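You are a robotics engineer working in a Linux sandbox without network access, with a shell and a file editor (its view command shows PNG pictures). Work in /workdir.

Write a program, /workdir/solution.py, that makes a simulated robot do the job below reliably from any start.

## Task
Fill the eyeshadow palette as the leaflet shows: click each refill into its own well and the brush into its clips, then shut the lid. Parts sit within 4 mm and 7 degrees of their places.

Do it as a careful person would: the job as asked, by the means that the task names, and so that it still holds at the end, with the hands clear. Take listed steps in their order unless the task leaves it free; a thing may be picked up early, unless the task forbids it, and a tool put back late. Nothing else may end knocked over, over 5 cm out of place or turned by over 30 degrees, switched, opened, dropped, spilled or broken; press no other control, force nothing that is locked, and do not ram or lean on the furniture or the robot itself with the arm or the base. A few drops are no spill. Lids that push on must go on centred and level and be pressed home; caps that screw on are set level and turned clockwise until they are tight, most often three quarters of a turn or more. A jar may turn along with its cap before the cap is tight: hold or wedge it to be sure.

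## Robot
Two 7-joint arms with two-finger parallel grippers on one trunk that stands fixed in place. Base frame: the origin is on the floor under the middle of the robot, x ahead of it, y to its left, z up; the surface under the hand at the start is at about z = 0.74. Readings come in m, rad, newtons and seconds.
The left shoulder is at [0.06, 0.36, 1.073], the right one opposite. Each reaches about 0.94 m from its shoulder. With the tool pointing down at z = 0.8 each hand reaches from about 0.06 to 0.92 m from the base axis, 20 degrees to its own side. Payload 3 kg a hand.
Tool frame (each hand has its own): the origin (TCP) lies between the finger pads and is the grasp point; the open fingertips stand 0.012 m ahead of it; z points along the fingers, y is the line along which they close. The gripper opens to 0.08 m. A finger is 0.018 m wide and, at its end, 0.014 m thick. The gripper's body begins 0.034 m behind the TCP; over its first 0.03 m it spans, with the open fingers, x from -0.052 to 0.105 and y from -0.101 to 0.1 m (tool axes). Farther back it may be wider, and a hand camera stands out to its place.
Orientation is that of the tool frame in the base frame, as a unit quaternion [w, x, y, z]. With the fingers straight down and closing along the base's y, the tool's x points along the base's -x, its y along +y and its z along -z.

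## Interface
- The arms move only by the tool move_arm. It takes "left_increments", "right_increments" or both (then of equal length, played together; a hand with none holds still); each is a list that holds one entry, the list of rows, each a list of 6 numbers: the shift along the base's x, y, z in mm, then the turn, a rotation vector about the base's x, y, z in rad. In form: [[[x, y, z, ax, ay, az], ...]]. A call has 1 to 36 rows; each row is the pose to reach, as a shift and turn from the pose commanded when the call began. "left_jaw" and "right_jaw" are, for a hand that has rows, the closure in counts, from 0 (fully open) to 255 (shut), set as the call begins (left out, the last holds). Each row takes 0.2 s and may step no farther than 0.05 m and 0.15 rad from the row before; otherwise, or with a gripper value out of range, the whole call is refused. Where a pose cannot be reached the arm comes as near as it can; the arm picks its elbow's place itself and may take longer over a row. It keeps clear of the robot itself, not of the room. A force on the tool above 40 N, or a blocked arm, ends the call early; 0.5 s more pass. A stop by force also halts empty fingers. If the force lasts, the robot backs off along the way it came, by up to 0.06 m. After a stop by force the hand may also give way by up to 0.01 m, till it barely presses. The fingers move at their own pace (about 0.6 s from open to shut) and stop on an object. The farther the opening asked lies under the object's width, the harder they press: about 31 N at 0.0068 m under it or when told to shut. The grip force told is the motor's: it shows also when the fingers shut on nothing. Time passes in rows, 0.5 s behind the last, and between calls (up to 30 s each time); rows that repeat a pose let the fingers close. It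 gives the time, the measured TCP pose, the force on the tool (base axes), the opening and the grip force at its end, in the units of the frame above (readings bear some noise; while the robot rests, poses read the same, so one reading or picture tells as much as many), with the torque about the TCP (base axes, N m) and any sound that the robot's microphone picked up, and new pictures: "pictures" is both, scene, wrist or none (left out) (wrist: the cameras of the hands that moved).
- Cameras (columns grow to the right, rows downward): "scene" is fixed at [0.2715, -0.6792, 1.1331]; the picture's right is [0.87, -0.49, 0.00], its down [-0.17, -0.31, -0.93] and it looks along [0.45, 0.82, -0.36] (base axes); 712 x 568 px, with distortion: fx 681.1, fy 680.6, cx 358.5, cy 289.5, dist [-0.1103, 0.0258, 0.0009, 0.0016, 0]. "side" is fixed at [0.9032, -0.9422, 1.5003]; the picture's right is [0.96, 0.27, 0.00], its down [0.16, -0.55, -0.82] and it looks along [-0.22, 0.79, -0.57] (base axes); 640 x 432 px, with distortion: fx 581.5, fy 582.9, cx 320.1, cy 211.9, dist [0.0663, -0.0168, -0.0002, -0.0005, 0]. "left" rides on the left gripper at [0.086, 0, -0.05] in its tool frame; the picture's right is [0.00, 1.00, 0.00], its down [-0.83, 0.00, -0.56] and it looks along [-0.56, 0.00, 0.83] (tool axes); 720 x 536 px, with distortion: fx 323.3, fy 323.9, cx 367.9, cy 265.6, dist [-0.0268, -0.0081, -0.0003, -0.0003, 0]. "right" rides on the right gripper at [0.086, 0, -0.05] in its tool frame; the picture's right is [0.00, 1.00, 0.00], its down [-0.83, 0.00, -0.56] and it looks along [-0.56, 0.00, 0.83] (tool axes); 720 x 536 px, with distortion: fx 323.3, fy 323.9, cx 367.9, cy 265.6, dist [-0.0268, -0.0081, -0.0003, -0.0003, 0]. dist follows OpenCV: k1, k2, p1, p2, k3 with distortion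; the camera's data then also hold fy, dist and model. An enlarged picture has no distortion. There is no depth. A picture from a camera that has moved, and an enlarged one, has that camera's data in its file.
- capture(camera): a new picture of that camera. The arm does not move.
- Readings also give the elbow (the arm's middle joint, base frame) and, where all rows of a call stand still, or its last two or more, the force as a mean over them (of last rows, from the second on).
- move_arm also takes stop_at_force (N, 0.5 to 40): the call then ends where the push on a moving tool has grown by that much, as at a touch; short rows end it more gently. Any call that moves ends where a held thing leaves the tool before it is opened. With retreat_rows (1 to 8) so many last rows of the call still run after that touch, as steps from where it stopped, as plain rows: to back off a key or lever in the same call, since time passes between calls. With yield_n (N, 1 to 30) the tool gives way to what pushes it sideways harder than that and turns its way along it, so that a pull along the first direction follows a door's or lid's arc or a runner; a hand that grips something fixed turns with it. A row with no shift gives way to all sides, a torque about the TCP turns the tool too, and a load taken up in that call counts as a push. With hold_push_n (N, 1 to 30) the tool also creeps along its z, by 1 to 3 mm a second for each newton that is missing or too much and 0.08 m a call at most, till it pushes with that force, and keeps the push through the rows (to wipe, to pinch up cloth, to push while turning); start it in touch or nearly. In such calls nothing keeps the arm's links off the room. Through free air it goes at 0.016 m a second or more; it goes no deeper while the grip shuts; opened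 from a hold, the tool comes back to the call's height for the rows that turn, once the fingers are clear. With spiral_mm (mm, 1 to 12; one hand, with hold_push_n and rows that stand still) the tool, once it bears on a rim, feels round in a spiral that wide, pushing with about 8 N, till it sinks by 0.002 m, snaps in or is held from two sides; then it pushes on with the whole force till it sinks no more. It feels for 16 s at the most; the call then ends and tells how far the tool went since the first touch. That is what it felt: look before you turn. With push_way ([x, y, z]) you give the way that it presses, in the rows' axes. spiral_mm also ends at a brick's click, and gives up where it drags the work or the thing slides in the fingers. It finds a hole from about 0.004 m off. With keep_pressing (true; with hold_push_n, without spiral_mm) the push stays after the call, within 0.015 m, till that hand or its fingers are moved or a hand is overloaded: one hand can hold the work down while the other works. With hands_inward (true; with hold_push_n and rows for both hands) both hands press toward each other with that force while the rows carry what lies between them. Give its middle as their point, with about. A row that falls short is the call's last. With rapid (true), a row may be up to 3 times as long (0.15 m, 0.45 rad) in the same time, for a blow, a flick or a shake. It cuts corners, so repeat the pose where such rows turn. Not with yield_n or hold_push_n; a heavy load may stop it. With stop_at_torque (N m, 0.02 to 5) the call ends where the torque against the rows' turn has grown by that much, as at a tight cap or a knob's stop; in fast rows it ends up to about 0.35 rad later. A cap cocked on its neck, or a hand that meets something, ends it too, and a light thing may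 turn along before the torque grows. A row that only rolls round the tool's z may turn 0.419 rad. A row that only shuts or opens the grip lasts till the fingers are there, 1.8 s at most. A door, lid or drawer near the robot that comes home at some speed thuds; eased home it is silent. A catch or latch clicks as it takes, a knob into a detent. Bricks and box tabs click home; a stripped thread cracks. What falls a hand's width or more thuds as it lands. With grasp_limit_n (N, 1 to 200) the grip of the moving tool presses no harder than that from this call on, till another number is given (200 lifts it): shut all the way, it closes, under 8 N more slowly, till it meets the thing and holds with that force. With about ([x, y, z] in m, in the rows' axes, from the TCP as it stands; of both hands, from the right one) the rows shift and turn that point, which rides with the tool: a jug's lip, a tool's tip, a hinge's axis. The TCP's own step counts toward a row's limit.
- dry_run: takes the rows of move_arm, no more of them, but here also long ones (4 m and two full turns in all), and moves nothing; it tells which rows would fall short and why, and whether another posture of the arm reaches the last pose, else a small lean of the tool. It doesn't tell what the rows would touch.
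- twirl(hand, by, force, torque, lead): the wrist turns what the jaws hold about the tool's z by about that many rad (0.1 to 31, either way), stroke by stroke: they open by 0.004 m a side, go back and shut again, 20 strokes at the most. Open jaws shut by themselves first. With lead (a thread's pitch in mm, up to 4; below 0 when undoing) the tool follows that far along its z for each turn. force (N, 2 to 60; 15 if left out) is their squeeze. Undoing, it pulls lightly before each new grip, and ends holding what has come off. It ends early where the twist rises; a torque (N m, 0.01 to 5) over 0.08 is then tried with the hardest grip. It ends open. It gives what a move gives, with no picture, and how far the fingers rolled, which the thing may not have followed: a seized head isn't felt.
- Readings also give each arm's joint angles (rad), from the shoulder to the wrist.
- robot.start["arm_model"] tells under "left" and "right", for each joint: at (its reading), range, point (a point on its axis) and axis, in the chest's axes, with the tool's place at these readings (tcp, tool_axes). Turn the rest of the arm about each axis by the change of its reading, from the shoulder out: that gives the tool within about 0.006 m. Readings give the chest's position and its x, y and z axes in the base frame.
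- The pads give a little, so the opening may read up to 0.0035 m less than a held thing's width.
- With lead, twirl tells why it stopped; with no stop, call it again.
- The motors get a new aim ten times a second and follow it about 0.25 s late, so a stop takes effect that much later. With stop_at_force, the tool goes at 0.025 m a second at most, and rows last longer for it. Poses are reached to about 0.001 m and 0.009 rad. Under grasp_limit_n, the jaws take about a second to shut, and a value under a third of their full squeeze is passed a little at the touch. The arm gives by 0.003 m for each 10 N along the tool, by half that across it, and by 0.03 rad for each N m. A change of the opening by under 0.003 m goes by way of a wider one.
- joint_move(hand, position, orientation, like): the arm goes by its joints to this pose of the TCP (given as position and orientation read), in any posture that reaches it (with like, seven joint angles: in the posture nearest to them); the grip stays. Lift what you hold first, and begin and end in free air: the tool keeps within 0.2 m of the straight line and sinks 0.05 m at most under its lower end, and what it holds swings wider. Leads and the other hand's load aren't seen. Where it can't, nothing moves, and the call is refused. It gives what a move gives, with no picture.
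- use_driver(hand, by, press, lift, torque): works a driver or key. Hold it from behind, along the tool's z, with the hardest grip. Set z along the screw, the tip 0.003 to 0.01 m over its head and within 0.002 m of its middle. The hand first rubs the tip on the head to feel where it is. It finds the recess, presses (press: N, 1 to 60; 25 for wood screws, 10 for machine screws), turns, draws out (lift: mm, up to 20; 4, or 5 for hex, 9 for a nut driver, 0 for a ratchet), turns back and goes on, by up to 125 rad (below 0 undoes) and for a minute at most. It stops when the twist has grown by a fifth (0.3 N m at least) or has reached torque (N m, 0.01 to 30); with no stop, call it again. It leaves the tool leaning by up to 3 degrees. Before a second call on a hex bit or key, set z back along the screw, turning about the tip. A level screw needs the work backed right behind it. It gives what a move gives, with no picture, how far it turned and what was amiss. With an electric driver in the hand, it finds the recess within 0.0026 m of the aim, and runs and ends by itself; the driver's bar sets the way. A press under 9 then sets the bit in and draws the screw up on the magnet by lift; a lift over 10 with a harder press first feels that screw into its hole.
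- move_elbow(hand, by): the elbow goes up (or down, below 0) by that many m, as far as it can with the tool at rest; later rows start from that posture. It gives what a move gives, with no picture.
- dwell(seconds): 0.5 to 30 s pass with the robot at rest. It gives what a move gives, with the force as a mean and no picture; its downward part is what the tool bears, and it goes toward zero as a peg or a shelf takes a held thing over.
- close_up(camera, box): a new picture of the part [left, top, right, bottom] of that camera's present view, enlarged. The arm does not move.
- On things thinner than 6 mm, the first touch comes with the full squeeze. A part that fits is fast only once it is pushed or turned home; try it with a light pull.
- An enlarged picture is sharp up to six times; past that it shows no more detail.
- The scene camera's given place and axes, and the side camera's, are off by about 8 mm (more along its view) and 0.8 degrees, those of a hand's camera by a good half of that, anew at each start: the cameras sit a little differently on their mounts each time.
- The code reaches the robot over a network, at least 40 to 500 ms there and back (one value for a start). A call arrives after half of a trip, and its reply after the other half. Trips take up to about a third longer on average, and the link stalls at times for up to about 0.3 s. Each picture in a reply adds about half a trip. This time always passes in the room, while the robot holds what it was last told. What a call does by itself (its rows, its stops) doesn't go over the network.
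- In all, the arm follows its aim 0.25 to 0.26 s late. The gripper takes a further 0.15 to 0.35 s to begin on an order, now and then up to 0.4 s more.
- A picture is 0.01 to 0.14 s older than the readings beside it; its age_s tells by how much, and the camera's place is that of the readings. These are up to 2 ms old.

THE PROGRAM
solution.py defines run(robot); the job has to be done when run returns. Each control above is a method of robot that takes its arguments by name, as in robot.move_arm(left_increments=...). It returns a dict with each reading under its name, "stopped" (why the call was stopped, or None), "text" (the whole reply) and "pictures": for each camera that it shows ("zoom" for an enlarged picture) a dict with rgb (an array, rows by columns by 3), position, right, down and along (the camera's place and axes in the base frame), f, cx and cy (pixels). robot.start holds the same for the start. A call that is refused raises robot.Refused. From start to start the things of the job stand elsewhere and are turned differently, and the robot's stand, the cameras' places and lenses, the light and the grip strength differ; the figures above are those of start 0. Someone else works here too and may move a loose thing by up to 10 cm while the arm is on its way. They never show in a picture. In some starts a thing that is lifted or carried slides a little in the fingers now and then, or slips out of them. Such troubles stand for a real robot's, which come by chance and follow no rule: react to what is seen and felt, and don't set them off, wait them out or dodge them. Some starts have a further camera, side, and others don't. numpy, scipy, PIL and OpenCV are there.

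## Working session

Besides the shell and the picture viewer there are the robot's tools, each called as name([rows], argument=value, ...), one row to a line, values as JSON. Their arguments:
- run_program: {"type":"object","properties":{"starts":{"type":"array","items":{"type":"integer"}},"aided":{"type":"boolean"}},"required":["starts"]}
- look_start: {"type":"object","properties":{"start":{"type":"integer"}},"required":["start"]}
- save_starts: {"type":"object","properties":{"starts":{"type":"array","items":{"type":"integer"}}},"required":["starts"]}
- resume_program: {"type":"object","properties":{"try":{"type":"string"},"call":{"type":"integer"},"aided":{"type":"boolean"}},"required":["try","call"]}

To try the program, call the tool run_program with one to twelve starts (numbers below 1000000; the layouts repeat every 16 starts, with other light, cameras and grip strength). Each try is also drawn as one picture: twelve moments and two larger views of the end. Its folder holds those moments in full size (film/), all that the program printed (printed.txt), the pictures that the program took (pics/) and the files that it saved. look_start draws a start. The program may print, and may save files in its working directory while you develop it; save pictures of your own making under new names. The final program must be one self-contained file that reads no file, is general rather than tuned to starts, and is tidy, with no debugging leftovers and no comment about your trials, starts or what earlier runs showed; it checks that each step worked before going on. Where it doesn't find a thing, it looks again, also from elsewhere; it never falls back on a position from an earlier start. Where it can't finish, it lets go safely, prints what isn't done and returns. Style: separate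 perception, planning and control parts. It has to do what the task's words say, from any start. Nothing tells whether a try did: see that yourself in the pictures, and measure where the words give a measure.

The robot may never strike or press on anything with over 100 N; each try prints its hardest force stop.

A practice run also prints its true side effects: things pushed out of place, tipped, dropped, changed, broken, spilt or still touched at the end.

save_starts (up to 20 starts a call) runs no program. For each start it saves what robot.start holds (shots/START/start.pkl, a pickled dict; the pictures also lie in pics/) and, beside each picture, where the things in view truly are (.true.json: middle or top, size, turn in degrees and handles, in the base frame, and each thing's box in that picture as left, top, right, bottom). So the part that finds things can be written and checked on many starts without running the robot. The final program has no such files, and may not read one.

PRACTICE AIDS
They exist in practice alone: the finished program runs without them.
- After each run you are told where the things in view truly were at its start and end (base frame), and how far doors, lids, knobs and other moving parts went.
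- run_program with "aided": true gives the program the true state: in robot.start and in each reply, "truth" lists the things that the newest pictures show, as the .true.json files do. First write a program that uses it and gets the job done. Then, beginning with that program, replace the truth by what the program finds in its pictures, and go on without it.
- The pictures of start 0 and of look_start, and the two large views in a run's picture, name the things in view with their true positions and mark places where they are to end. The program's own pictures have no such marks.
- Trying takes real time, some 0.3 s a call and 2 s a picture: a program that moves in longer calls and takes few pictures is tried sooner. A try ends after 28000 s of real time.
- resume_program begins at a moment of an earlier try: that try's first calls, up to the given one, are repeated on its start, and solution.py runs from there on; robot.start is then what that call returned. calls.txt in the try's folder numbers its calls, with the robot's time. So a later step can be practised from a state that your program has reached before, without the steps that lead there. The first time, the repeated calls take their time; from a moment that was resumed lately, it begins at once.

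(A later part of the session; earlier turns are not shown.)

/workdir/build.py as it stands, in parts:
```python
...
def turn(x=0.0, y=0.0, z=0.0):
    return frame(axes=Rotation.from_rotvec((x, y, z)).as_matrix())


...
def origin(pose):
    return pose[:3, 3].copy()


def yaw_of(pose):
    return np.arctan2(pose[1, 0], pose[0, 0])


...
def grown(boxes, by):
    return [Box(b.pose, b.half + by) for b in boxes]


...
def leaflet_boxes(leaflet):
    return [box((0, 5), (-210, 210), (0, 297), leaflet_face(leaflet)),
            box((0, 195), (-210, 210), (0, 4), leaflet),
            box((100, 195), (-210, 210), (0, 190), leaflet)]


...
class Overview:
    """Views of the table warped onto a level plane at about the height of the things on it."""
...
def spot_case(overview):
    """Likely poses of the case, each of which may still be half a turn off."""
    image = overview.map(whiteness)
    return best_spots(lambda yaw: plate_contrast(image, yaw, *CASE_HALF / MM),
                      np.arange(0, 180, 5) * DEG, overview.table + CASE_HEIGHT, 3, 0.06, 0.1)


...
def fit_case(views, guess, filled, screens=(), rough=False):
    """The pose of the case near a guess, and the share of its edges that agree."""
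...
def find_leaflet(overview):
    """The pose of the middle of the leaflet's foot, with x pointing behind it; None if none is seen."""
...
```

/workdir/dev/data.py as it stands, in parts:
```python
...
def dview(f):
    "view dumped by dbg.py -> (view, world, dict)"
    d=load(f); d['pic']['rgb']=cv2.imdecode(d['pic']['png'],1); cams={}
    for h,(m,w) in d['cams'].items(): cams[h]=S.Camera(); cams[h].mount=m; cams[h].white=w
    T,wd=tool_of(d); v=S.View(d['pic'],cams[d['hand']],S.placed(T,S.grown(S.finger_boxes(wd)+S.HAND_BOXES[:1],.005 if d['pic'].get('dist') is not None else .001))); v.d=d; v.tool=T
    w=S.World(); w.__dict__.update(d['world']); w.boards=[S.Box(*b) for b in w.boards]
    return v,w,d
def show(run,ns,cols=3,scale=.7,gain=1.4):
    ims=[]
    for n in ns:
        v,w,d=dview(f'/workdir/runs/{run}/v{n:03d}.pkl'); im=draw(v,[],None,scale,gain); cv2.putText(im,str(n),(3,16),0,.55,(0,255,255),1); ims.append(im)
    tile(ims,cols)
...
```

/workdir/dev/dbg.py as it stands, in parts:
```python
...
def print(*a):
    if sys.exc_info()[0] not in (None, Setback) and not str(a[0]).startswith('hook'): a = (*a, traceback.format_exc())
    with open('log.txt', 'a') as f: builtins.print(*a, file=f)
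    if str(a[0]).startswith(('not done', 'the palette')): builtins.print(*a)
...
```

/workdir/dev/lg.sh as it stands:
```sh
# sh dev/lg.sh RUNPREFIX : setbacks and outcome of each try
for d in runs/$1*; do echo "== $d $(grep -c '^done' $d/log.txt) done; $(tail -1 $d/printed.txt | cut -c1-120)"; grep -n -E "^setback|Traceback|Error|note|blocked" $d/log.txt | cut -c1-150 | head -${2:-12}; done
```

run_program(starts=[64,65,66,67,68,69,70,71])

```text
start 64: the program ran to its end; ended at 664 s after 276 calls; force stops 0; side effects: none; picture: runs/026_start64/film.png
truly, at the start (base frame, m): palette case middle [0.621, -0.036, 0.751], turned 126.0 degrees; cream eyeshadow refill middle [0.626, 0.088, 0.747], turned -5.0 degrees; pink eyeshadow refill middle [0.807, -0.014, 0.747], turned 12.0 degrees; purple eyeshadow refill middle [0.782, 0.054, 0.747], turned -84.0 degrees; orange eyeshadow refill middle [0.757, 0.114, 0.747], turned -42.0 degrees; brown eyeshadow refill middle [0.731, 0.217, 0.752], turned -86.0 degrees; teal eyeshadow refill middle [0.745, -0.242, 0.756], turned -48.0 degrees; eyeshadow brush middle [0.673, -0.238, 0.754], turned -46.0 degrees; palette lid middle [0.534, -0.1, 0.797], turned to 125.0 degrees (shut 0.0, open 125.0); brush board middle [0.67, -0.301, 0.75], turned -119.0 degrees; refill board middle [0.637, 0.234, 0.744], turned -119.0 degrees
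truly, at the end (base frame, m): palette case middle [0.621, -0.037, 0.751], turned 126.0 degrees; cream eyeshadow refill middle [0.62, -0.092, 0.756], turned -54.0 degrees; pink eyeshadow refill middle [0.594, -0.056, 0.756], turned -144.0 degrees; purple eyeshadow refill middle [0.569, -0.02, 0.756], turned 126.0 degrees; orange eyeshadow refill middle [0.659, -0.063, 0.756], turned -54.0 degrees; brown eyeshadow refill middle [0.633, -0.028, 0.756], turned -54.0 degrees; teal eyeshadow refill middle [0.607, 0.008, 0.756], turned 36.0 degrees; eyeshadow brush middle [0.658, -0.01, 0.761], turned -54.0 degrees; palette lid middle [0.621, -0.036, 0.767], turned to -0.0 degrees (shut 0.0, open 125.0); brush board middle [0.67, -0.301, 0.75], turned -119.0 degrees; refill board middle [0.637, 0.234, 0.744], turned -119.0 degrees
truly, parts that move: palette lid turns from 0 (shut) to 125 (open) degrees: 125 at the start, -0 to 125 on the way, -0 at the end
the palette is filled and shut

start 65: the program ran to its end; ended at 667 s after 352 calls; force stops 0; side effects: none; picture: runs/026_start65/film.png
truly, at the start (base frame, m): palette case middle [0.649, -0.025, 0.751], turned -90.0 degrees; cream eyeshadow refill middle [0.491, 0.053, 0.747], turned -9.0 degrees; pink eyeshadow refill middle [0.749, -0.155, 0.756], turned 42.0 degrees; purple eyeshadow refill middle [0.589, 0.224, 0.753], turned -6.0 degrees; orange eyeshadow refill middle [0.781, 0.357, 0.747], turned -99.0 degrees; brown eyeshadow refill middle [0.676, 0.388, 0.747], turned -176.0 degrees; teal eyeshadow refill middle [0.7, -0.274, 0.756], turned -63.0 degrees; eyeshadow brush middle [0.541, -0.209, 0.745], turned -49.0 degrees; refill board middle [0.673, 0.255,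 0.744], turned -90.0 degrees; brush board middle [0.691, -0.219, 0.75], turned -92.0 degrees; palette lid middle [0.756, -0.025, 0.797], turned to 125.0 degrees (shut 0.0, open 125.0)
truly, at the end (base frame, m): palette case middle [0.65, -0.026, 0.751], turned -91.0 degrees; cream eyeshadow refill middle [0.684, 0.017, 0.756], turned -1.0 degrees; pink eyeshadow refill middle [0.683, -0.027, 0.756], turned -1.0 degrees; purple eyeshadow refill middle [0.682, -0.071, 0.756], turned -1.0 degrees; orange eyeshadow refill middle [0.636, 0.018, 0.756], turned -91.0 degrees; brown eyeshadow refill middle [0.635, -0.026, 0.756], turned 179.0 degrees; teal eyeshadow refill middle [0.634, -0.07, 0.756], turned -91.0 degrees; eyeshadow brush middle [0.605, -0.025, 0.761], turned -91.0 degrees; refill board middle [0.673, 0.255, 0.744], turned -90.0 degrees; brush board middle [0.691, -0.219, 0.75], turned -92.0 degrees; palette lid middle [0.65, -0.026, 0.767], turned to -0.0 degrees (shut 0.0, open 125.0)
truly, parts that move: palette lid turns from 0 (shut) to 125 (open) degrees: 125 at the start, -0 to 125 on the way, -0 at the end
the palette is filled and shut

start 66: the program ran to its end; ended at 853 s after 369 calls; force stops 0; side effects: none; picture: runs/026_start66/film.png
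truly, at the start (base frame, m): palette case middle [0.565, 0.132, 0.751], turned -42.0 degrees; cream eyeshadow refill middle [0.734, 0.131, 0.747], turned -56.0 degrees; pink eyeshadow refill middle [0.718, 0.047, 0.747], turned -42.0 degrees; purple eyeshadow refill middle [0.592, 0.361, 0.752], turned 91.0 degrees; orange eyeshadow refill middle [0.668, 0.433, 0.756], turned 2.0 degrees; brown eyeshadow refill middle [0.581, 0.435, 0.752], turned 103.0 degrees; teal eyeshadow refill middle [0.751, -0.205, 0.756], turned -26.0 degrees; eyeshadow brush middle [0.553, -0.12, 0.745], turned -125.0 degrees; palette lid middle [0.637, 0.212, 0.797], turned to 125.0 degrees (shut 0.0, open 125.0); refill board middle [0.679, 0.391, 0.744], turned -79.0 degrees; brush board middle [0.707, -0.111, 0.75], turned -95.0 degrees; palette leaflet middle [0.91, 0.104, 0.873], turned -88.0 degrees
truly, at the end (base frame, m): palette case middle [0.565, 0.133, 0.751], turned -42.0 degrees; cream eyeshadow refill middle [0.555, 0.187, 0.756], turned -42.0 degrees; pink eyeshadow refill middle [0.587, 0.157, 0.756], turned -42.0 degrees; purple eyeshadow refill middle [0.62, 0.128, 0.756], turned -133.0 degrees; orange eyeshadow refill middle [0.522, 0.151, 0.756], turned -42.0 degrees; brown eyeshadow refill middle [0.555, 0.122, 0.756], turned 138.0 degrees; teal eyeshadow refill middle [0.588, 0.092, 0.756], turned 48.0 degrees; eyeshadow brush middle [0.535, 0.099, 0.761], turned -42.0 degrees; refill board middle [0.679, 0.391, 0.744], turned -79.0 degrees; palette lid middle [0.565, 0.133, 0.767], turned to -0.0 degrees (shut 0.0, open 125.0); brush board middle [0.707, -0.111, 0.75], turned -95.0 degrees; palette leaflet middle [0.91, 0.104, 0.873], turned -88.0 degrees
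truly, parts that move: palette lid turns from 0 (shut) to 125 (open) degrees: 125 at the start, -0 to 125 on the way, -0 at the end
the palette is filled and shut

start 67: the program ran to its end; ended at 709 s after 338 calls; force stops 0; side effects: none; picture: runs/026_start67/film.png
truly, at the start (base frame, m): palette case middle [0.603, 0.156, 0.751], turned -91.0 degrees; cream eyeshadow refill middle [0.568, 0.272, 0.747], turned 159.0 degrees; pink eyeshadow refill middle [0.826, -0.161, 0.747], turned -101.0 degrees; purple eyeshadow refill middle [0.657, 0.537, 0.747], turned -17.0 degrees; orange eyeshadow refill middle [0.657, 0.28, 0.747], turned -116.0 degrees; brown eyeshadow refill middle [0.913, 0.4, 0.747], turned -93.0 degrees; teal eyeshadow refill middle [0.664, -0.057, 0.756], turned -88.0 degrees; eyeshadow brush middle [0.73, 0.074, 0.745], turned 178.0 degrees; palette lid middle [0.711, 0.154, 0.797], turned to 125.0 degrees (shut 0.0, open 125.0); refill board middle [0.673, 0.405, 0.744], turned -90.0 degrees; brush board middle [0.661, -0.045, 0.75], turned -99.0 degrees; palette leaflet middle [0.914, 0.144, 0.873], turned -90.0 degrees
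truly, at the end (base frame, m): palette case middle [0.603, 0.155, 0.751], turned -91.0 degrees; cream eyeshadow refill middle [0.637, 0.198, 0.756], turned 179.0 degrees; pink eyeshadow refill middle [0.636, 0.154, 0.756], turned 179.0 degrees; purple eyeshadow refill middle [0.635, 0.111, 0.756], turned -1.0 degrees; orange eyeshadow refill middle [0.589, 0.2, 0.756], turned -92.0 degrees; brown eyeshadow refill middle [0.588, 0.156, 0.756], turned -91.0 degrees; teal eyeshadow refill middle [0.587, 0.112, 0.756], turned -91.0 degrees; eyeshadow brush middle [0.558, 0.156, 0.761], turned -91.0 degrees; palette lid middle [0.602, 0.155, 0.767], turned to -0.0 degrees (shut 0.0, open 125.0); refill board middle [0.673, 0.405, 0.744], turned -90.0 degrees; brush board middle [0.661, -0.045, 0.75], turned -99.0 degrees; palette leaflet middle [0.914, 0.144, 0.873], turned -90.0 degrees
truly, parts that move: palette lid turns from 0 (shut) to 125 (open) degrees: 125 at the start, -0 to 125 on the way, -0 at the end
the palette is filled and shut

start 68: the program ran to its end; ended at 561 s after 255 calls; force stops 0; side effects: none; picture: runs/026_start68/film.png
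truly, at the start (base frame, m): palette case middle [0.679, 0.031, 0.751], turned 162.0 degrees; cream eyeshadow refill middle [0.773, 0.362, 0.752], turned 11.0 degrees; pink eyeshadow refill middle [0.551, -0.173, 0.747], turned -173.0 degrees; purple eyeshadow refill middle [0.511, 0.18, 0.747], turned -18.0 degrees; orange eyeshadow refill middle [0.516, 0.309, 0.747], turned -153.0 degrees; brown eyeshadow refill middle [0.648, 0.193, 0.756], turned -120.0 degrees; teal eyeshadow refill middle [0.73, -0.295, 0.756], turned 121.0 degrees; eyeshadow brush middle [0.772, -0.186, 0.745], turned 100.0 degrees; refill board middle [0.689, 0.251, 0.744], turned -94.0 degrees; palette lid middle [0.645, -0.071, 0.797], turned to 125.0 degrees (shut 0.0, open 125.0); brush board middle [0.674, -0.212, 0.75], turned -94.0 degrees; palette leaflet middle [0.911, 0.01, 0.873], turned -90.0 degrees
truly, at the end (base frame, m): palette case middle [0.679, 0.031, 0.751], turned 162.0 degrees; cream eyeshadow refill middle [0.71, -0.014, 0.756], turned -18.0 degrees; pink eyeshadow refill middle [0.668, 0.0, 0.756], turned 162.0 degrees; purple eyeshadow refill middle [0.627, 0.014, 0.756], turned -18.0 degrees; orange eyeshadow refill middle [0.725, 0.032, 0.756], turned -107.0 degrees; brown eyeshadow refill middle [0.683, 0.046, 0.756], turned -108.0 degrees; teal eyeshadow refill middle [0.642, 0.059, 0.756], turned 162.0 degrees; eyeshadow brush middle [0.693, 0.074, 0.761], turned -18.0 degrees; refill board middle [0.689, 0.251, 0.744], turned -94.0 degrees; brush board middle [0.674, -0.212, 0.75], turned -94.0 degrees; palette lid middle [0.679, 0.032, 0.767], turned to -0.0 degrees (shut 0.0, open 125.0); palette leaflet middle [0.911, 0.01, 0.873], turned -90.0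 degrees
truly, parts that move: palette lid turns from 0 (shut) to 125 (open) degrees: 125 at the start, -0 to 125 on the way, -0 at the end
the palette is filled and shut

start 69: the program ran to its end; ended at 510 s after 253 calls; force stops 0; side effects: none; picture: runs/026_start69/film.png
truly, at the start (base frame, m): palette case middle [0.661, -0.056, 0.751], turned -82.0 degrees; cream eyeshadow refill middle [0.695, 0.189, 0.756], turned -74.0 degrees; pink eyeshadow refill middle [0.544, -0.307, 0.747], turned 83.0 degrees; purple eyeshadow refill middle [0.639, 0.073, 0.747], turned -9.0 degrees; orange eyeshadow refill middle [0.683, 0.336, 0.747], turned 109.0 degrees; brown eyeshadow refill middle [0.601, 0.215, 0.747], turned 96.0 degrees; teal eyeshadow refill middle [0.688, -0.398, 0.747], turned -22.0 degrees; eyeshadow brush middle [0.725, -0.286, 0.754], turned 4.0 degrees; brush board middle [0.663, -0.26, 0.75], turned -87.0 degrees; refill board middle [0.695, 0.211, 0.744], turned -87.0 degrees; palette leaflet middle [0.9, 0.064, 0.873], turned -91.0 degrees; palette lid middle [0.768, -0.041, 0.797], turned to 125.0 degrees (shut 0.0, open 125.0)
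truly, at the end (base frame, m): palette case middle [0.661, -0.056, 0.751], turned -81.0 degrees; cream eyeshadow refill middle [0.687, -0.008, 0.756], turned -81.0 degrees; pink eyeshadow refill middle [0.694, -0.051, 0.756], turned 99.0 degrees; purple eyeshadow refill middle [0.7, -0.095, 0.756], turned -81.0 degrees; orange eyeshadow refill middle [0.639, -0.015, 0.756], turned 99.0 degrees; brown eyeshadow refill middle [0.646, -0.059, 0.756], turned 99.0 degrees; teal eyeshadow refill middle [0.653, -0.102, 0.756], turned -81.0 degrees; eyeshadow brush middle [0.616, -0.063, 0.761], turned -81.0 degrees; brush board middle [0.663, -0.26, 0.75], turned -87.0 degrees; refill board middle [0.695, 0.211, 0.744], turned -87.0 degrees; palette leaflet middle [0.9, 0.064, 0.873], turned -91.0 degrees; palette lid middle [0.661, -0.056, 0.767], turned to -0.0 degrees (shut 0.0, open 125.0)
truly, parts that move: palette lid turns from 0 (shut) to 125 (open) degrees: 125 at the start, -0 to 125 on the way, -0 at the end
the palette is filled and shut

start 70: the program ran to its end; ended at 491 s after 254 calls; force stops 1, the hardest at 40 N; side effects: none; picture: runs/026_start70/film.png
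truly, at the start (base frame, m): palette case middle [0.626, 0.08, 0.751], turned 103.0 degrees; cream eyeshadow refill middle [0.732, 0.277, 0.756], turned -36.0 degrees; pink eyeshadow refill middle [0.635, -0.244, 0.756], turned -96.0 degrees; purple eyeshadow refill middle [0.74, 0.039, 0.747], turned 178.0 degrees; orange eyeshadow refill middle [0.7, 0.212, 0.756], turned -34.0 degrees; brown eyeshadow refill middle [0.615, 0.259, 0.756], turned 100.0 degrees; teal eyeshadow refill middle [0.735, -0.114, 0.747], turned 89.0 degrees; eyeshadow brush middle [0.714, -0.044, 0.745], turned 9.0 degrees; refill board middle [0.672, 0.306, 0.744], turned -84.0 degrees; brush board middle [0.585, -0.198, 0.75], turned -72.0 degrees; palette lid middle [0.521, 0.056, 0.797], turned to 125.0 degrees (shut 0.0, open 125.0); palette leaflet middle [0.918, 0.063, 0.873], turned -90.0 degrees
truly, at the end (base frame, m): palette case middle [0.626, 0.08, 0.751], turned 103.0 degrees; cream eyeshadow refill middle [0.604, 0.03, 0.756], turned -77.0 degrees; pink eyeshadow refill middle [0.594, 0.073, 0.756], turned -76.0 degrees; purple eyeshadow refill middle [0.584, 0.116, 0.756], turned -167.0 degrees; orange eyeshadow refill middle [0.65, 0.041, 0.756], turned -77.0 degrees; brown eyeshadow refill middle [0.641, 0.084, 0.756], turned 103.0 degrees; teal eyeshadow refill middle [0.631, 0.127, 0.756], turned 103.0 degrees; eyeshadow brush middle [0.67, 0.09, 0.761], turned -77.0 degrees; refill board middle [0.672, 0.306, 0.744], turned -84.0 degrees; palette lid middle [0.626, 0.08, 0.767], turned to -0.0 degrees (shut 0.0, open 125.0); brush board middle [0.585, -0.198, 0.75], turned -72.0 degrees; palette leaflet middle [0.918, 0.063, 0.873], turned -90.0 degrees
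truly, parts that move: palette lid turns from 0 (shut) to 125 (open) degrees: 125 at the start, -0 to 125 on the way, -0 at the end
the palette is filled and shut

start 71: the program ran to its end; ended at 674 s after 337 calls; force stops 0; side effects: none; picture: runs/026_start71/film.png
truly, at the start (base frame, m): palette case middle [0.631, 0.095, 0.751], turned 15.0 degrees; cream eyeshadow refill middle [0.539, 0.235, 0.747], turned -56.0 degrees; pink eyeshadow refill middle [0.729, -0.233, 0.747], turned 43.0 degrees; purple eyeshadow refill middle [0.758, 0.177, 0.747], turned 81.0 degrees; orange eyeshadow refill middle [0.654, 0.322, 0.756], turned -109.0 degrees; brown eyeshadow refill middle [0.82, 0.348, 0.747], turned -126.0 degrees; teal eyeshadow refill middle [0.736, -0.036, 0.747], turned -161.0 degrees; eyeshadow brush middle [0.574, -0.211, 0.754], turned -161.0 degrees; palette lid middle [0.603, 0.199, 0.797], turned to 125.0 degrees (shut 0.0, open 125.0); brush board middle [0.579, -0.139, 0.75], turned -74.0 degrees; refill board middle [0.675, 0.342, 0.744], turned -90.0 degrees
truly, at the end (base frame, m): palette case middle [0.63, 0.095, 0.751], turned 15.0 degrees; cream eyeshadow refill middle [0.579, 0.115, 0.756], turned 15.0 degrees; pink eyeshadow refill middle [0.621, 0.127, 0.756], turned 15.0 degrees; purple eyeshadow refill middle [0.664, 0.138, 0.756], turned -166.0 degrees; orange eyeshadow refill middle [0.591, 0.069, 0.756], turned -75.0 degrees; brown eyeshadow refill middle [0.634, 0.081, 0.756], turned -165.0 degrees; teal eyeshadow refill middle [0.676, 0.092, 0.756], turned -165.0 degrees; eyeshadow brush middle [0.642, 0.052, 0.761], turned -165.0 degrees; brush board middle [0.557, -0.158, 0.75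], turned -83.0 degrees; refill board middle [0.675, 0.342, 0.744], turned -90.0 degrees; palette lid middle [0.63, 0.095, 0.767], turned to -0.0 degrees (shut 0.0, open 125.0)
truly, parts that move: palette lid turns from 0 (shut) to 125 (open) degrees: 125 at the start, -0 to 125 on the way, -0 at the end
the palette is filled and shut
```

```bash
cd /workdir; sh dev/lg.sh 026 14; ls runs/026_start70 | grep -v pkl; for d in runs/026*; do echo -n "$d "; grep watch $d/log.txt | awk '{printf "%s/%s%s  ", $3, $4, ($5=="True"?"!!":"")}'; echo; done
```

```text
== runs/026_start64 9 done; the palette is filled and shut
28:setback: the pink is no longer where it was
== runs/026_start65 9 done; the palette is filled and shut
34:setback: the right arm was stopped: stopped in row 10 (right hand): the held thing left the tool; the commanded pose is now the measured one
50:setback: the cream is no longer where it was
70:setback: the right arm was stopped: stopped in row 10 (right hand): the held thing left the tool; the commanded pose is now the measured one
87:setback: the left arm was stopped: stopped in row 11 (left hand): the held thing left the tool; the commanded pose is now the measured one
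== runs/026_start66 9 done; the palette is filled and shut
2:setback: the left camera could not be calibrated on the case
70:setback: the right arm was stopped: stopped in row 9 (right hand): the held thing left the tool; the commanded pose is now the measured one
84:setback: the brown is no longer where it was
91:setback: the left arm was stopped: stopped in row 9 (left hand): the held thing left the tool; the commanded pose is now the measured one
== runs/026_start67 9 done; the palette is filled and shut
13:setback: the purple is no longer where it was
== runs/026_start68 9 done; the palette is filled and shut
== runs/026_start69 9 done; the palette is filled and shut
== runs/026_start70 9 done; the palette is filled and shut
== runs/026_start71 9 done; the palette is filled and shut
52:setback: the cream is no longer where it was
68:setback: the right arm was stopped: stopped in row 10 (right hand): the held thing left the tool; the commanded pose is now the measured one
calls.txt
film
film.png
log.txt
pics
printed.txt
solution.py
runs/026_start64 213/0.96  206/0.88  206/0.87  198/0.87  209/0.89  195/0.87  201/0.86  201/0.86  75/0.89  
runs/026_start65 211/1.0  202/0.86  202/0.87  87/0.7  103/0.77  192/0.64  192/0.64  204/0.59  204/0.56  205/0.59  0/0.0  207/0.55  189/0.57  
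runs/026_start66 208/0.98  203/0.88  198/0.8  198/0.82  198/0.77  1/0.08  226/0.9  226/0.9  192/0.77  192/0.76  192/0.78  194/0.79  7/0.58  190/0.67  
runs/026_start67 207/0.99  207/0.99  213/0.83  189/0.82  160/0.89  181/0.75  183/0.75  161/0.73  191/0.69  235/0.71  184/0.74  187/0.75  
runs/026_start68 213/0.94  0/0.0  195/0.85  192/0.77  190/0.77  197/0.66  192/0.64  141/0.46  
runs/026_start69 1/0.08  204/0.86  197/0.79  194/0.74  198/0.69  206/0.64  192/0.71  216/0.54  189/0.61  
runs/026_start70 214/0.96  214/0.84  207/0.77  215/0.87  191/0.74  181/0.73  216/0.8  161/0.68  
runs/026_start71 210/0.99  211/0.82  126/0.81  180/0.78  180/0.73  213/0.75  164/0.69  214/0.77  214/0.76  163/0.82  156/0.79  225/0.72  153/0.67  
```

```bash
cd /workdir; grep -n -E "call [0-9]+" runs/026_start70/log.txt | grep -v "heard: snap" | cut -c1-250; tail -22 runs/026_start70/log.txt | cut -c1-200; head -5 runs/026_start70/calls.txt; echo; sed -n 1,16p runs/026_start66/log.txt | cut -c1-200; echo; sed -n 40,130p runs/026_start71/log.txt | grep -v -E "aim|twist|watch" | cut -c1-200
```

```text
79:   call 230 move_arm stopped in row 1 (right hand): the force on the tool passed its limit at 40 N (the readings are from []
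87:   call 247 move_arm None ['heard: click']
done: putting in the orange
 pick 209 brush right grip[0. 0. 9.] p-0.0 [ 0.71 -0.04  0.75 -0.    0.    3.3 ] 0.69
   twist 211 arm left [ 0.34 -0.97 -0.53  2.82 -0.32  1.03 -0.79] [0.38 0.4  1.08] [-0.14  0.47  1.31]
  watch 216 216 0.8 False
  held w 0.0092 [714.3 -43.7 744.5] tilt 0.2 yaw 9
  aim 224 grip[-0.2 -0.3  9. ] p-0.3 miss [ 0.04  0.47 21.27] [-0.1  0.2  0.3] drop 6.0
  aim 227 grip[ 0.1 -0.5  9.1] p-0.6 miss [-0.85 -0.14  1.03] [ 0.3 -0.1 -0.1] drop 6.0
  aim 229 grip[ 0.1 -0.4  9. ] p-0.4 miss [-0.79 -0.19  0.98] [ 0.1  0.3 -0.2] drop 6.0
   call 230 move_arm stopped in row 1 (right hand): the force on the tool passed its limit at 40 N (the readings are from []
  before press [ 0.05  0.25 -0.  ] 0.1
   call 235 move_arm stopped in row 6 (right hand): F; the commanded  ['heard: snap']
  press True 0.7789 [-0.1, 0.2, 0.5]
done: putting in the brush
 case 238 [626.4  81.  752.8] tilt 0.1 yaw -167 None
  watch 243 161 0.68 False
 stroke 244 left 0.0 [ 0.47  0.04  0.82  0.   -0.   -2.92] [ 0.67  0.09  0.78  0.   -0.   -2.92]
   call 247 move_arm None ['heard: click']
  swept 247 [  670.5     90.7    788.5     -3.76    -2.43 -2921.16] [-0.1, 0.1, 0.4] 0.0001 33.6
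  press True 0.7829 [-0.6, -0.9, 0.4]
done: shutting the lid
   untwisted left [-0.04 -0.87 -0.17  2.83  0.07  1.   -1.1 ]
the palette is filled and shut
1 3.4 s move_arm
2 4.5 s joint_move
3 6.5 s move_arm
4 6.6 s capture
5 8.5 s move_arm

   twist 14 arm left [ 0.48  0.2  -0.14  2.71 -0.35 -0.17  0.29] [0.49 0.17 0.85] [0.19 0.31 1.37]
setback: the left camera could not be calibrated on the case
   untwisted left [-0.05 -0.86 -0.15  2.83  0.08  1.   -1.1 ]
   untwisted right [-0.05 -0.87 -0.16  2.83  0.07  0.99 -1.1 ]
   twist 44 arm left [ 0.43  0.23 -0.15  2.63 -0.66 -0.14  0.55] [0.5  0.16 0.85] [0.2  0.31 1.36]
   twist 62 arm right [ 0.67  0.5   0.08  2.15 -0.2   0.1   0.15] [0.52 0.09 0.86] [ 0.23 -0.22  1.31]
 calib [564.7 132.5 753.4] tilt 0.0 yaw 48 0.61 [array([-2.5, -0.7,  3. ]), array([-3.6,  4.2,  8. ])]
 examine 75 teal 1 [ 752.7 -202.8  753.5] tilt 0.5 yaw 154 
 examine 80 brush 3 [ 552.7 -119.6  745.3] tilt 0.6 yaw 55 
 examine 82 pink 1 [719.1  46.7 745.2] tilt 0.2 yaw -42 
 examine 84 cream 3 [734.4 132.1 746.2] tilt 0.2 yaw 124 
 examine 87 purple 1 [593.8 362.2 749.8] tilt 16.3 yaw -0 
 examine 91 orange 1 [667.9 432.6 755.7] tilt 0.5 yaw 2 
 examine 93 brown 2 [581.  434.2 751.5] tilt 21.0 yaw 13 
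done: finding the things
 pick 93 purple left grip[ 0.   0.  14.8] p-0.0 [ 0.59  0.36  0.76  0.05 -0.28 -1.57] 0.65

 pick 140 cream left grip[ 0.  0. 10.] p-0.0 [ 0.54  0.23  0.76 -0.01 -0.   -0.97] 0.18
  held w 0.0311 [539.5 235.4 747.9] tilt 0.4 yaw -56
 lay 150 1
   met [ 0.1   0.1   2.06 -1.   -1.73 -1.76] [-0.4, 0.6, -0.2] [0.0, -0.01, 0.02]
 examine 157 cream 1 [420.7 179.6 747.7] tilt 0.2 yaw -60 
 stroke 163 left 0.09 [ 0.55  0.13  0.85  0.85  0.22 -1.32] [ 0.53  0.19  0.83  0.17  0.04 -1.32]
  swept 164 [  534.5    185.9    830.3    169.79    45.24 -1324.73] [-0.6, 0.2, -0.3] 0.0167 0.0
  swept 165 [  550.6    125.2    845.6    845.51   225.41 -1310.85] [0.2, -0.1, -0.8] 0.0167 0.0
 pick 167 cream right grip[ 0.   0.  14.8] p-0.0 [ 0.42  0.18  0.76 -0.   -0.    0.52] 0.41
setback: the cream is no longer where it was
 examine 186 cream 4 [469.4 163.7 747.6] tilt 0.3 yaw 29 
 pick 186 cream right grip[ 0.   0.  14.8] p-0.0 [ 0.47  0.16  0.76  0.   -0.    0.51] 0.41
  held w 0.0312 [468.4 163.3 745. ] tilt 0.5 yaw 29
  before press [0.37 0.06 1.63] 0.4
   call 211 move_arm stopped in row 5 (right hand): F; the commanded  ['heard: snap']
  press True 0.7754 [0.0, -0.1, 0.8]
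done: putting in the cream
 pick 212 teal right grip[ 0.  0. 12.] p-0.0 [ 0.74 -0.04  0.76 -0.    0.01  0.32] 0.26
  held w 0.0311 [737.1 -35.4 744.2] tilt 0.6 yaw 19
   call 221 move_arm stopped in row 10 (right hand): the held thing left the tool; the commanded pose is now the measured []
setback: the right arm was stopped: stopped in row 10 (right hand): the held thing left the tool; the commanded pose is now the measured one
 examine 223 teal 1 [729.  -18.3 743. ] tilt 0.5 yaw 30 
 pick 223 teal right grip[ 0.  0. 12.] p-0.0 [ 0.73 -0.02  0.75  0.   -0.01  2.1 ] 0.26
  held w 0.0309 [727.8 -19.4 744. ] tilt 0.7 yaw 30
  before press [ 1.65  0.38 -0.33] 0.5
   call 241 move_arm stopped in row 4 (right hand): F; the commanded  ['heard: snap']
  press True 0.7753 [-1.4, 0.3, 0.5]
done: putting in the teal
 pick 242 brown left grip[ 0.   0.  14.8] p-0.0 [ 0.82  0.35  0.76  0.   -0.   -0.64] 0.43
  held w 0.0307 [821.2 348.4 747.5] tilt 0.3 yaw 54
  before press [-0.88 -0.17  0.92] 0.6
   call 263 move_arm stopped in row 14 (left hand): F; the commanded  ['heard: snap']
  press True 0.7755 [1.1, -0.1, 1.1]
done: putting in the brown
 pick 264 orange left grip[ 0.   0.  14.8] p-0.0 [ 0.65  0.32  0.77  0.   -0.   -1.9 ] 0.39
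  held w 0.0311 [654.1 321.4 756.6] tilt 0.6 yaw -109
  before press [-0.59 -0.16  0.58] 0.6
   call 286 move_arm stopped in row 10 (left hand): F; the commanded  ['heard: snap']
  press True 0.7754 [0.1, -0.1, 0.0]
done: putting in the orange
 shove 287 brush [ 574.6 -210.5  750.3] tilt 1.0 yaw 19 1.258309641326096 right [ 0.57 -0.21  0.77  0.   -0.    0.  ] [-0.08 -0.03  0.  ] True
   met [-0.22 -0.09  2.62 -4.   -1.99 -4.  ] [-0.3, 0.2, 0.2] [0.0, 0.0, -0.01]
  press True 0.7722 [-0.4, -0.6, 0.1]
  dragged [-75.79 -25.6    0.     0.     0.     0.  ] [ 494.4  -238.1   772.1    -2.01   -6.     -4.  ] [1.1, 0.4, 2.8] t: 580.4 left_position: [0.3797, 0.4004, 1.0796] left_orientation: [0.123, 0.435
  shoved to 297 [ 500.1 -236.2  750.3] tilt 1.0 yaw 19
 examine 302 brush 1 [ 530.4 -227.9  752.6] tilt 0.2 yaw 16 
 pick 302 brush right grip[0. 0. 9.] p-0.0 [ 0.53 -0.23  0.76  0.   -0.    0.27] 0.74
  held w 0.0096 [ 530.6 -227.6  752.5] tilt 0.5 yaw 16
  before press [ 0.95 -0.13 -0.02] 0.1
   call 321 move_arm None ['heard: snap']
  press True 0.7789 [-0.5, 0.4, 0.4]
done: putting in the brush
 case 325 [629.7  95.4 752.6] tilt 0.3 yaw 105 None
 stroke 329 left 0.0 [ 0.59  0.25  0.82  0.   -0.   -1.31] [ 0.64  0.05  0.78  0.   -0.   -1.31]
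   call 332 move_arm None ['heard: click']
  swept 332 [  641.4     53.     788.5     -2.8     -0.37 -1309.81] [0.4, -0.3, 0.4] 0.0001 30.3
  press True 0.783 [0.0, 0.0, -0.8]
done: shutting the lid
the palette is filled and shut
```

```bash
cd /workdir; for s in 64 65 66 67; do echo == $s; grep -v -E "twist|watch|aim" runs/026_start$s/log.txt | awk '/^ examine/{e[$3]=$0} /no longer where/{print e[$3]; print prev; print; f=3; next} f&&f--{print} {prev=$0}' | cut -c1-160; done; ls runs/026_start66/v0[0-3]*; cat > /tmp/c1.py <<'E'
import sys,glob; sys.path.insert(0,'/workdir/dev')
from data import *
for f in sorted(glob.glob('/workdir/runs/026_start66/v0[0-5]*.pkl')):
    v,w,d=dview(f); print(f[-8:],d['hand'],'whole' if d['pic'].get('dist') is not None else 'zoom',None if w.case is None else (S.origin(w.case).round(4),round(np.degrees(S.yaw_of(w.case)),1)))
E
python3 /tmp/c1.py
```

```text
== 64
 examine 54 pink 1 [807.1 -14.1 746.6] tilt 0.1 yaw 12 
 pick 92 pink right grip[-1.3  0.  16.7] p16.0 [ 0.8  -0.01  0.76  0.06 -0.27  3.35] 1.0
setback: the pink is no longer where it was
 examine 117 pink 2 [817.6  70.1 745.9] tilt 0.3 yaw 13 
 examine 119 brown 1 [731.3 216.5 750.9] tilt 15.1 yaw 6 
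 pick 119 pink left grip[-1.3  0.  16.7] p16.0 [ 0.81  0.07  0.76  0.06 -0.28 -2.92] 0.92
== 65
 examine 49 cream 3 [491.9  52.4 747.2] tilt 0.2 yaw 81 
 pick 139 cream right grip[ 0.   0.  14.8] p-0.0 [ 0.49  0.05  0.76 -0.   -0.   -0.16] 0.39
setback: the cream is no longer where it was
 examine 163 cream 4 [552.1 -18.9 745.5] tilt 0.1 yaw -8 
 pick 163 cream right grip[ 0.   0.  14.8] p-0.0 [ 0.55 -0.02  0.76 -0.   -0.   -0.13] 0.38
  held w 0.0316 [552.2 -19.  745.6] tilt 0.4 yaw -8
== 66
 examine 93 brown 2 [581.  434.2 751.5] tilt 21.0 yaw 13 
 pick 232 brown left grip[-0.5  0.  15.8] p8.0 [ 0.58  0.43  0.77  0.05 -0.22  0.23] 0.67
setback: the brown is no longer where it was
 examine 254 brown 3 [511.  417.  747.1] tilt 0.7 yaw 104 
 pick 254 brown left grip[ 0.   0.  14.8] p-0.0 [ 0.51  0.42  0.76  0.01  0.01 -1.33] 0.4
  held w 0.0309 [511.4 416.7 747.1] tilt 0.2 yaw 103
== 67
 examine 61 purple 1 [656.4 535.8 746.4] tilt 0.5 yaw -17 
 pick 61 purple left grip[ 0.  0. 10.] p-0.0 [ 0.66  0.54  0.76  0.01 -0.    1.28] 0.21
setback: the purple is no longer where it was
 examine 83 purple 2 [615.4 583.7 745.8] tilt 0.1 yaw -17 
 pick 83 purple left grip[ 0.  0. 10.] p-0.0 [ 0.62  0.58  0.76  0.   -0.   -0.29] 0.18
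  held w 0.031 [615.1 583.9 746.7] tilt 0.2 yaw -17
runs/026_start66/v003.pkl
runs/026_start66/v005.pkl
runs/026_start66/v008.pkl
runs/026_start66/v010.pkl
runs/026_start66/v013.pkl
runs/026_start66/v015.pkl
runs/026_start66/v018.pkl
runs/026_start66/v020.pkl
runs/026_start66/v022.pkl
runs/026_start66/v025.pkl
runs/026_start66/v028.pkl
runs/026_start66/v031.pkl
runs/026_start66/v033.pkl
runs/026_start66/v037.pkl
runs/026_start66/v039.pkl
v003.pkl left whole None
v005.pkl left whole None
v008.pkl right whole None
v010.pkl right whole None
v013.pkl left zoom None
v015.pkl left zoom (array([0.554, 0.143, 0.758]), np.float64(48.0))
v018.pkl left zoom (array([0.554, 0.143, 0.758]), np.float64(48.0))
v020.pkl left zoom (array([0.554, 0.143, 0.758]), np.float64(48.0))
v022.pkl left zoom (array([0.554, 0.143, 0.758]), np.float64(48.0))
v025.pkl left zoom (array([0.554, 0.143, 0.758]), np.float64(48.0))
v028.pkl left zoom (array([0.554, 0.143, 0.758]), np.float64(48.0))
v031.pkl left whole (array([0.554, 0.143, 0.758]), np.float64(48.0))
v033.pkl left whole (array([0.554, 0.143, 0.758]), np.float64(48.0))
v037.pkl right whole (array([0.554, 0.143, 0.758]), np.float64(48.0))
v039.pkl right whole (array([0.554, 0.143, 0.758]), np.float64(48.0))
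v043.pkl left zoom (array([0.554, 0.143, 0.758]), np.float64(48.0))
v045.pkl left zoom (array([0.565, 0.133, 0.758]), np.float64(48.0))
v048.pkl left zoom (array([0.565, 0.133, 0.758]), np.float64(48.0))
v050.pkl left zoom (array([0.565, 0.133, 0.758]), np.float64(48.0))
v052.pkl left zoom (array([0.565, 0.133, 0.758]), np.float64(48.0))
v056.pkl left zoom (array([0.565, 0.133, 0.758]), np.float64(48.0))
v059.pkl left zoom (array([0.565, 0.133, 0.758]), np.float64(48.0))
```

```bash
cd /workdir; sed -n 1,67p dev/data.py | grep -n -A14 "^def draw"; cat > /tmp/c2.py <<'E'
import sys,glob; sys.path.insert(0,'/workdir/dev')
from data import *
R='/workdir/runs/026_start66/'
def ov(ns):
    vs=[dview(R+f'v{n:03d}.pkl')[0] for n in ns]
    o=S.Overview(vs,.74); lf=S.find_leaflet(o); return S.Overview(vs,.74,S.grown(S.leaflet_boxes(lf),.006))
for ns,z in (((3,5,8,10),13),((31,33,37,39),43)):
    o=ov(ns); v,w,d=dview(R+f'v{z:03d}.pkl')
    for sp in S.spot_case(o):
        print(S.origin(sp),np.degrees(S.yaw_of(sp)))
        for k in range(4):
            c,a=S.fit_case([v],sp@S.turn(z=k*np.pi/2),[],rough=True); print('   ',k,S.origin(c).round(4),round(np.degrees(S.yaw_of(c)),1),round(a,2))
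        break
show('026_start66',[13,43,15,45,18,48],3,.6)
E
OMP_NUM_THREADS=1 python3 /tmp/c2.py; grep -n "imwrite" dev/data.py
```

```text
29:def draw(v,pts_list,crop=None,scale=1,gain=1.6):
30-    im=np.clip(v.d['pic']['rgb'][...,::-1]*gain,0,255).astype(np.uint8)
31-    if v.d['pic'].get('dist') is not None: im=cv2.undistort(im,v.lens,np.array(v.d['pic']['dist']))
32-    o=np.zeros(2)
33-    if crop is not None:
34-        c=v.project(crop[0]); r=int(crop[1]*v.pixels_per_metre(crop[0])); o=np.round(c)-r
35-        im=cv2.getRectSubPix(im,(2*r+1,2*r+1),tuple(np.round(c))); scale=crop[2]/(2*r+1)
36-    im=cv2.resize(im,None,fx=scale,fy=scale,interpolation=cv2.INTER_CUBIC)
37-    for pts,col in pts_list:
38-        for q in ((v.project(pts) if pts.shape[-1]==3 else pts)-o+.5)*scale-.5: cv2.circle(im,tuple(int(a*16) for a in q),20,col,-1,cv2.LINE_AA,4)
39-    return im
40-def tile(ims,cols,out='/tmp/m.png'):
41-    h=max(i.shape[0] for i in ims);w=max(i.shape[1] for i in ims); M=np.zeros(((len(ims)+cols-1)//cols*h,cols*w,3),np.uint8)
42-    for k,i in enumerate(ims): M[k//cols*h:k//cols*h+i.shape[0],k%cols*w:k%cols*w+i.shape[1]]=i
43-    cv2.imwrite(out,M)
[0.552 0.144 0.754] 50.00000000000001
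    0 [0.554 0.143 0.758] 48.0 0.62
    1 [0.564 0.132 0.74 ] 138.0 0.26
    2 [0.549 0.147 0.765] -132.0 0.3
    3 [0.552 0.142 0.74 ] -42.0 0.26
[0.566 0.128 0.754] 50.00000000000001
    0 [0.565 0.133 0.758] 48.0 1.0
    1 [0.558 0.132 0.746] 138.2 0.26
    2 [0.565 0.134 0.759] -132.0 0.47
    3 [0.574 0.123 0.74 ] -41.9 0.23
43:    cv2.imwrite(out,M)
```

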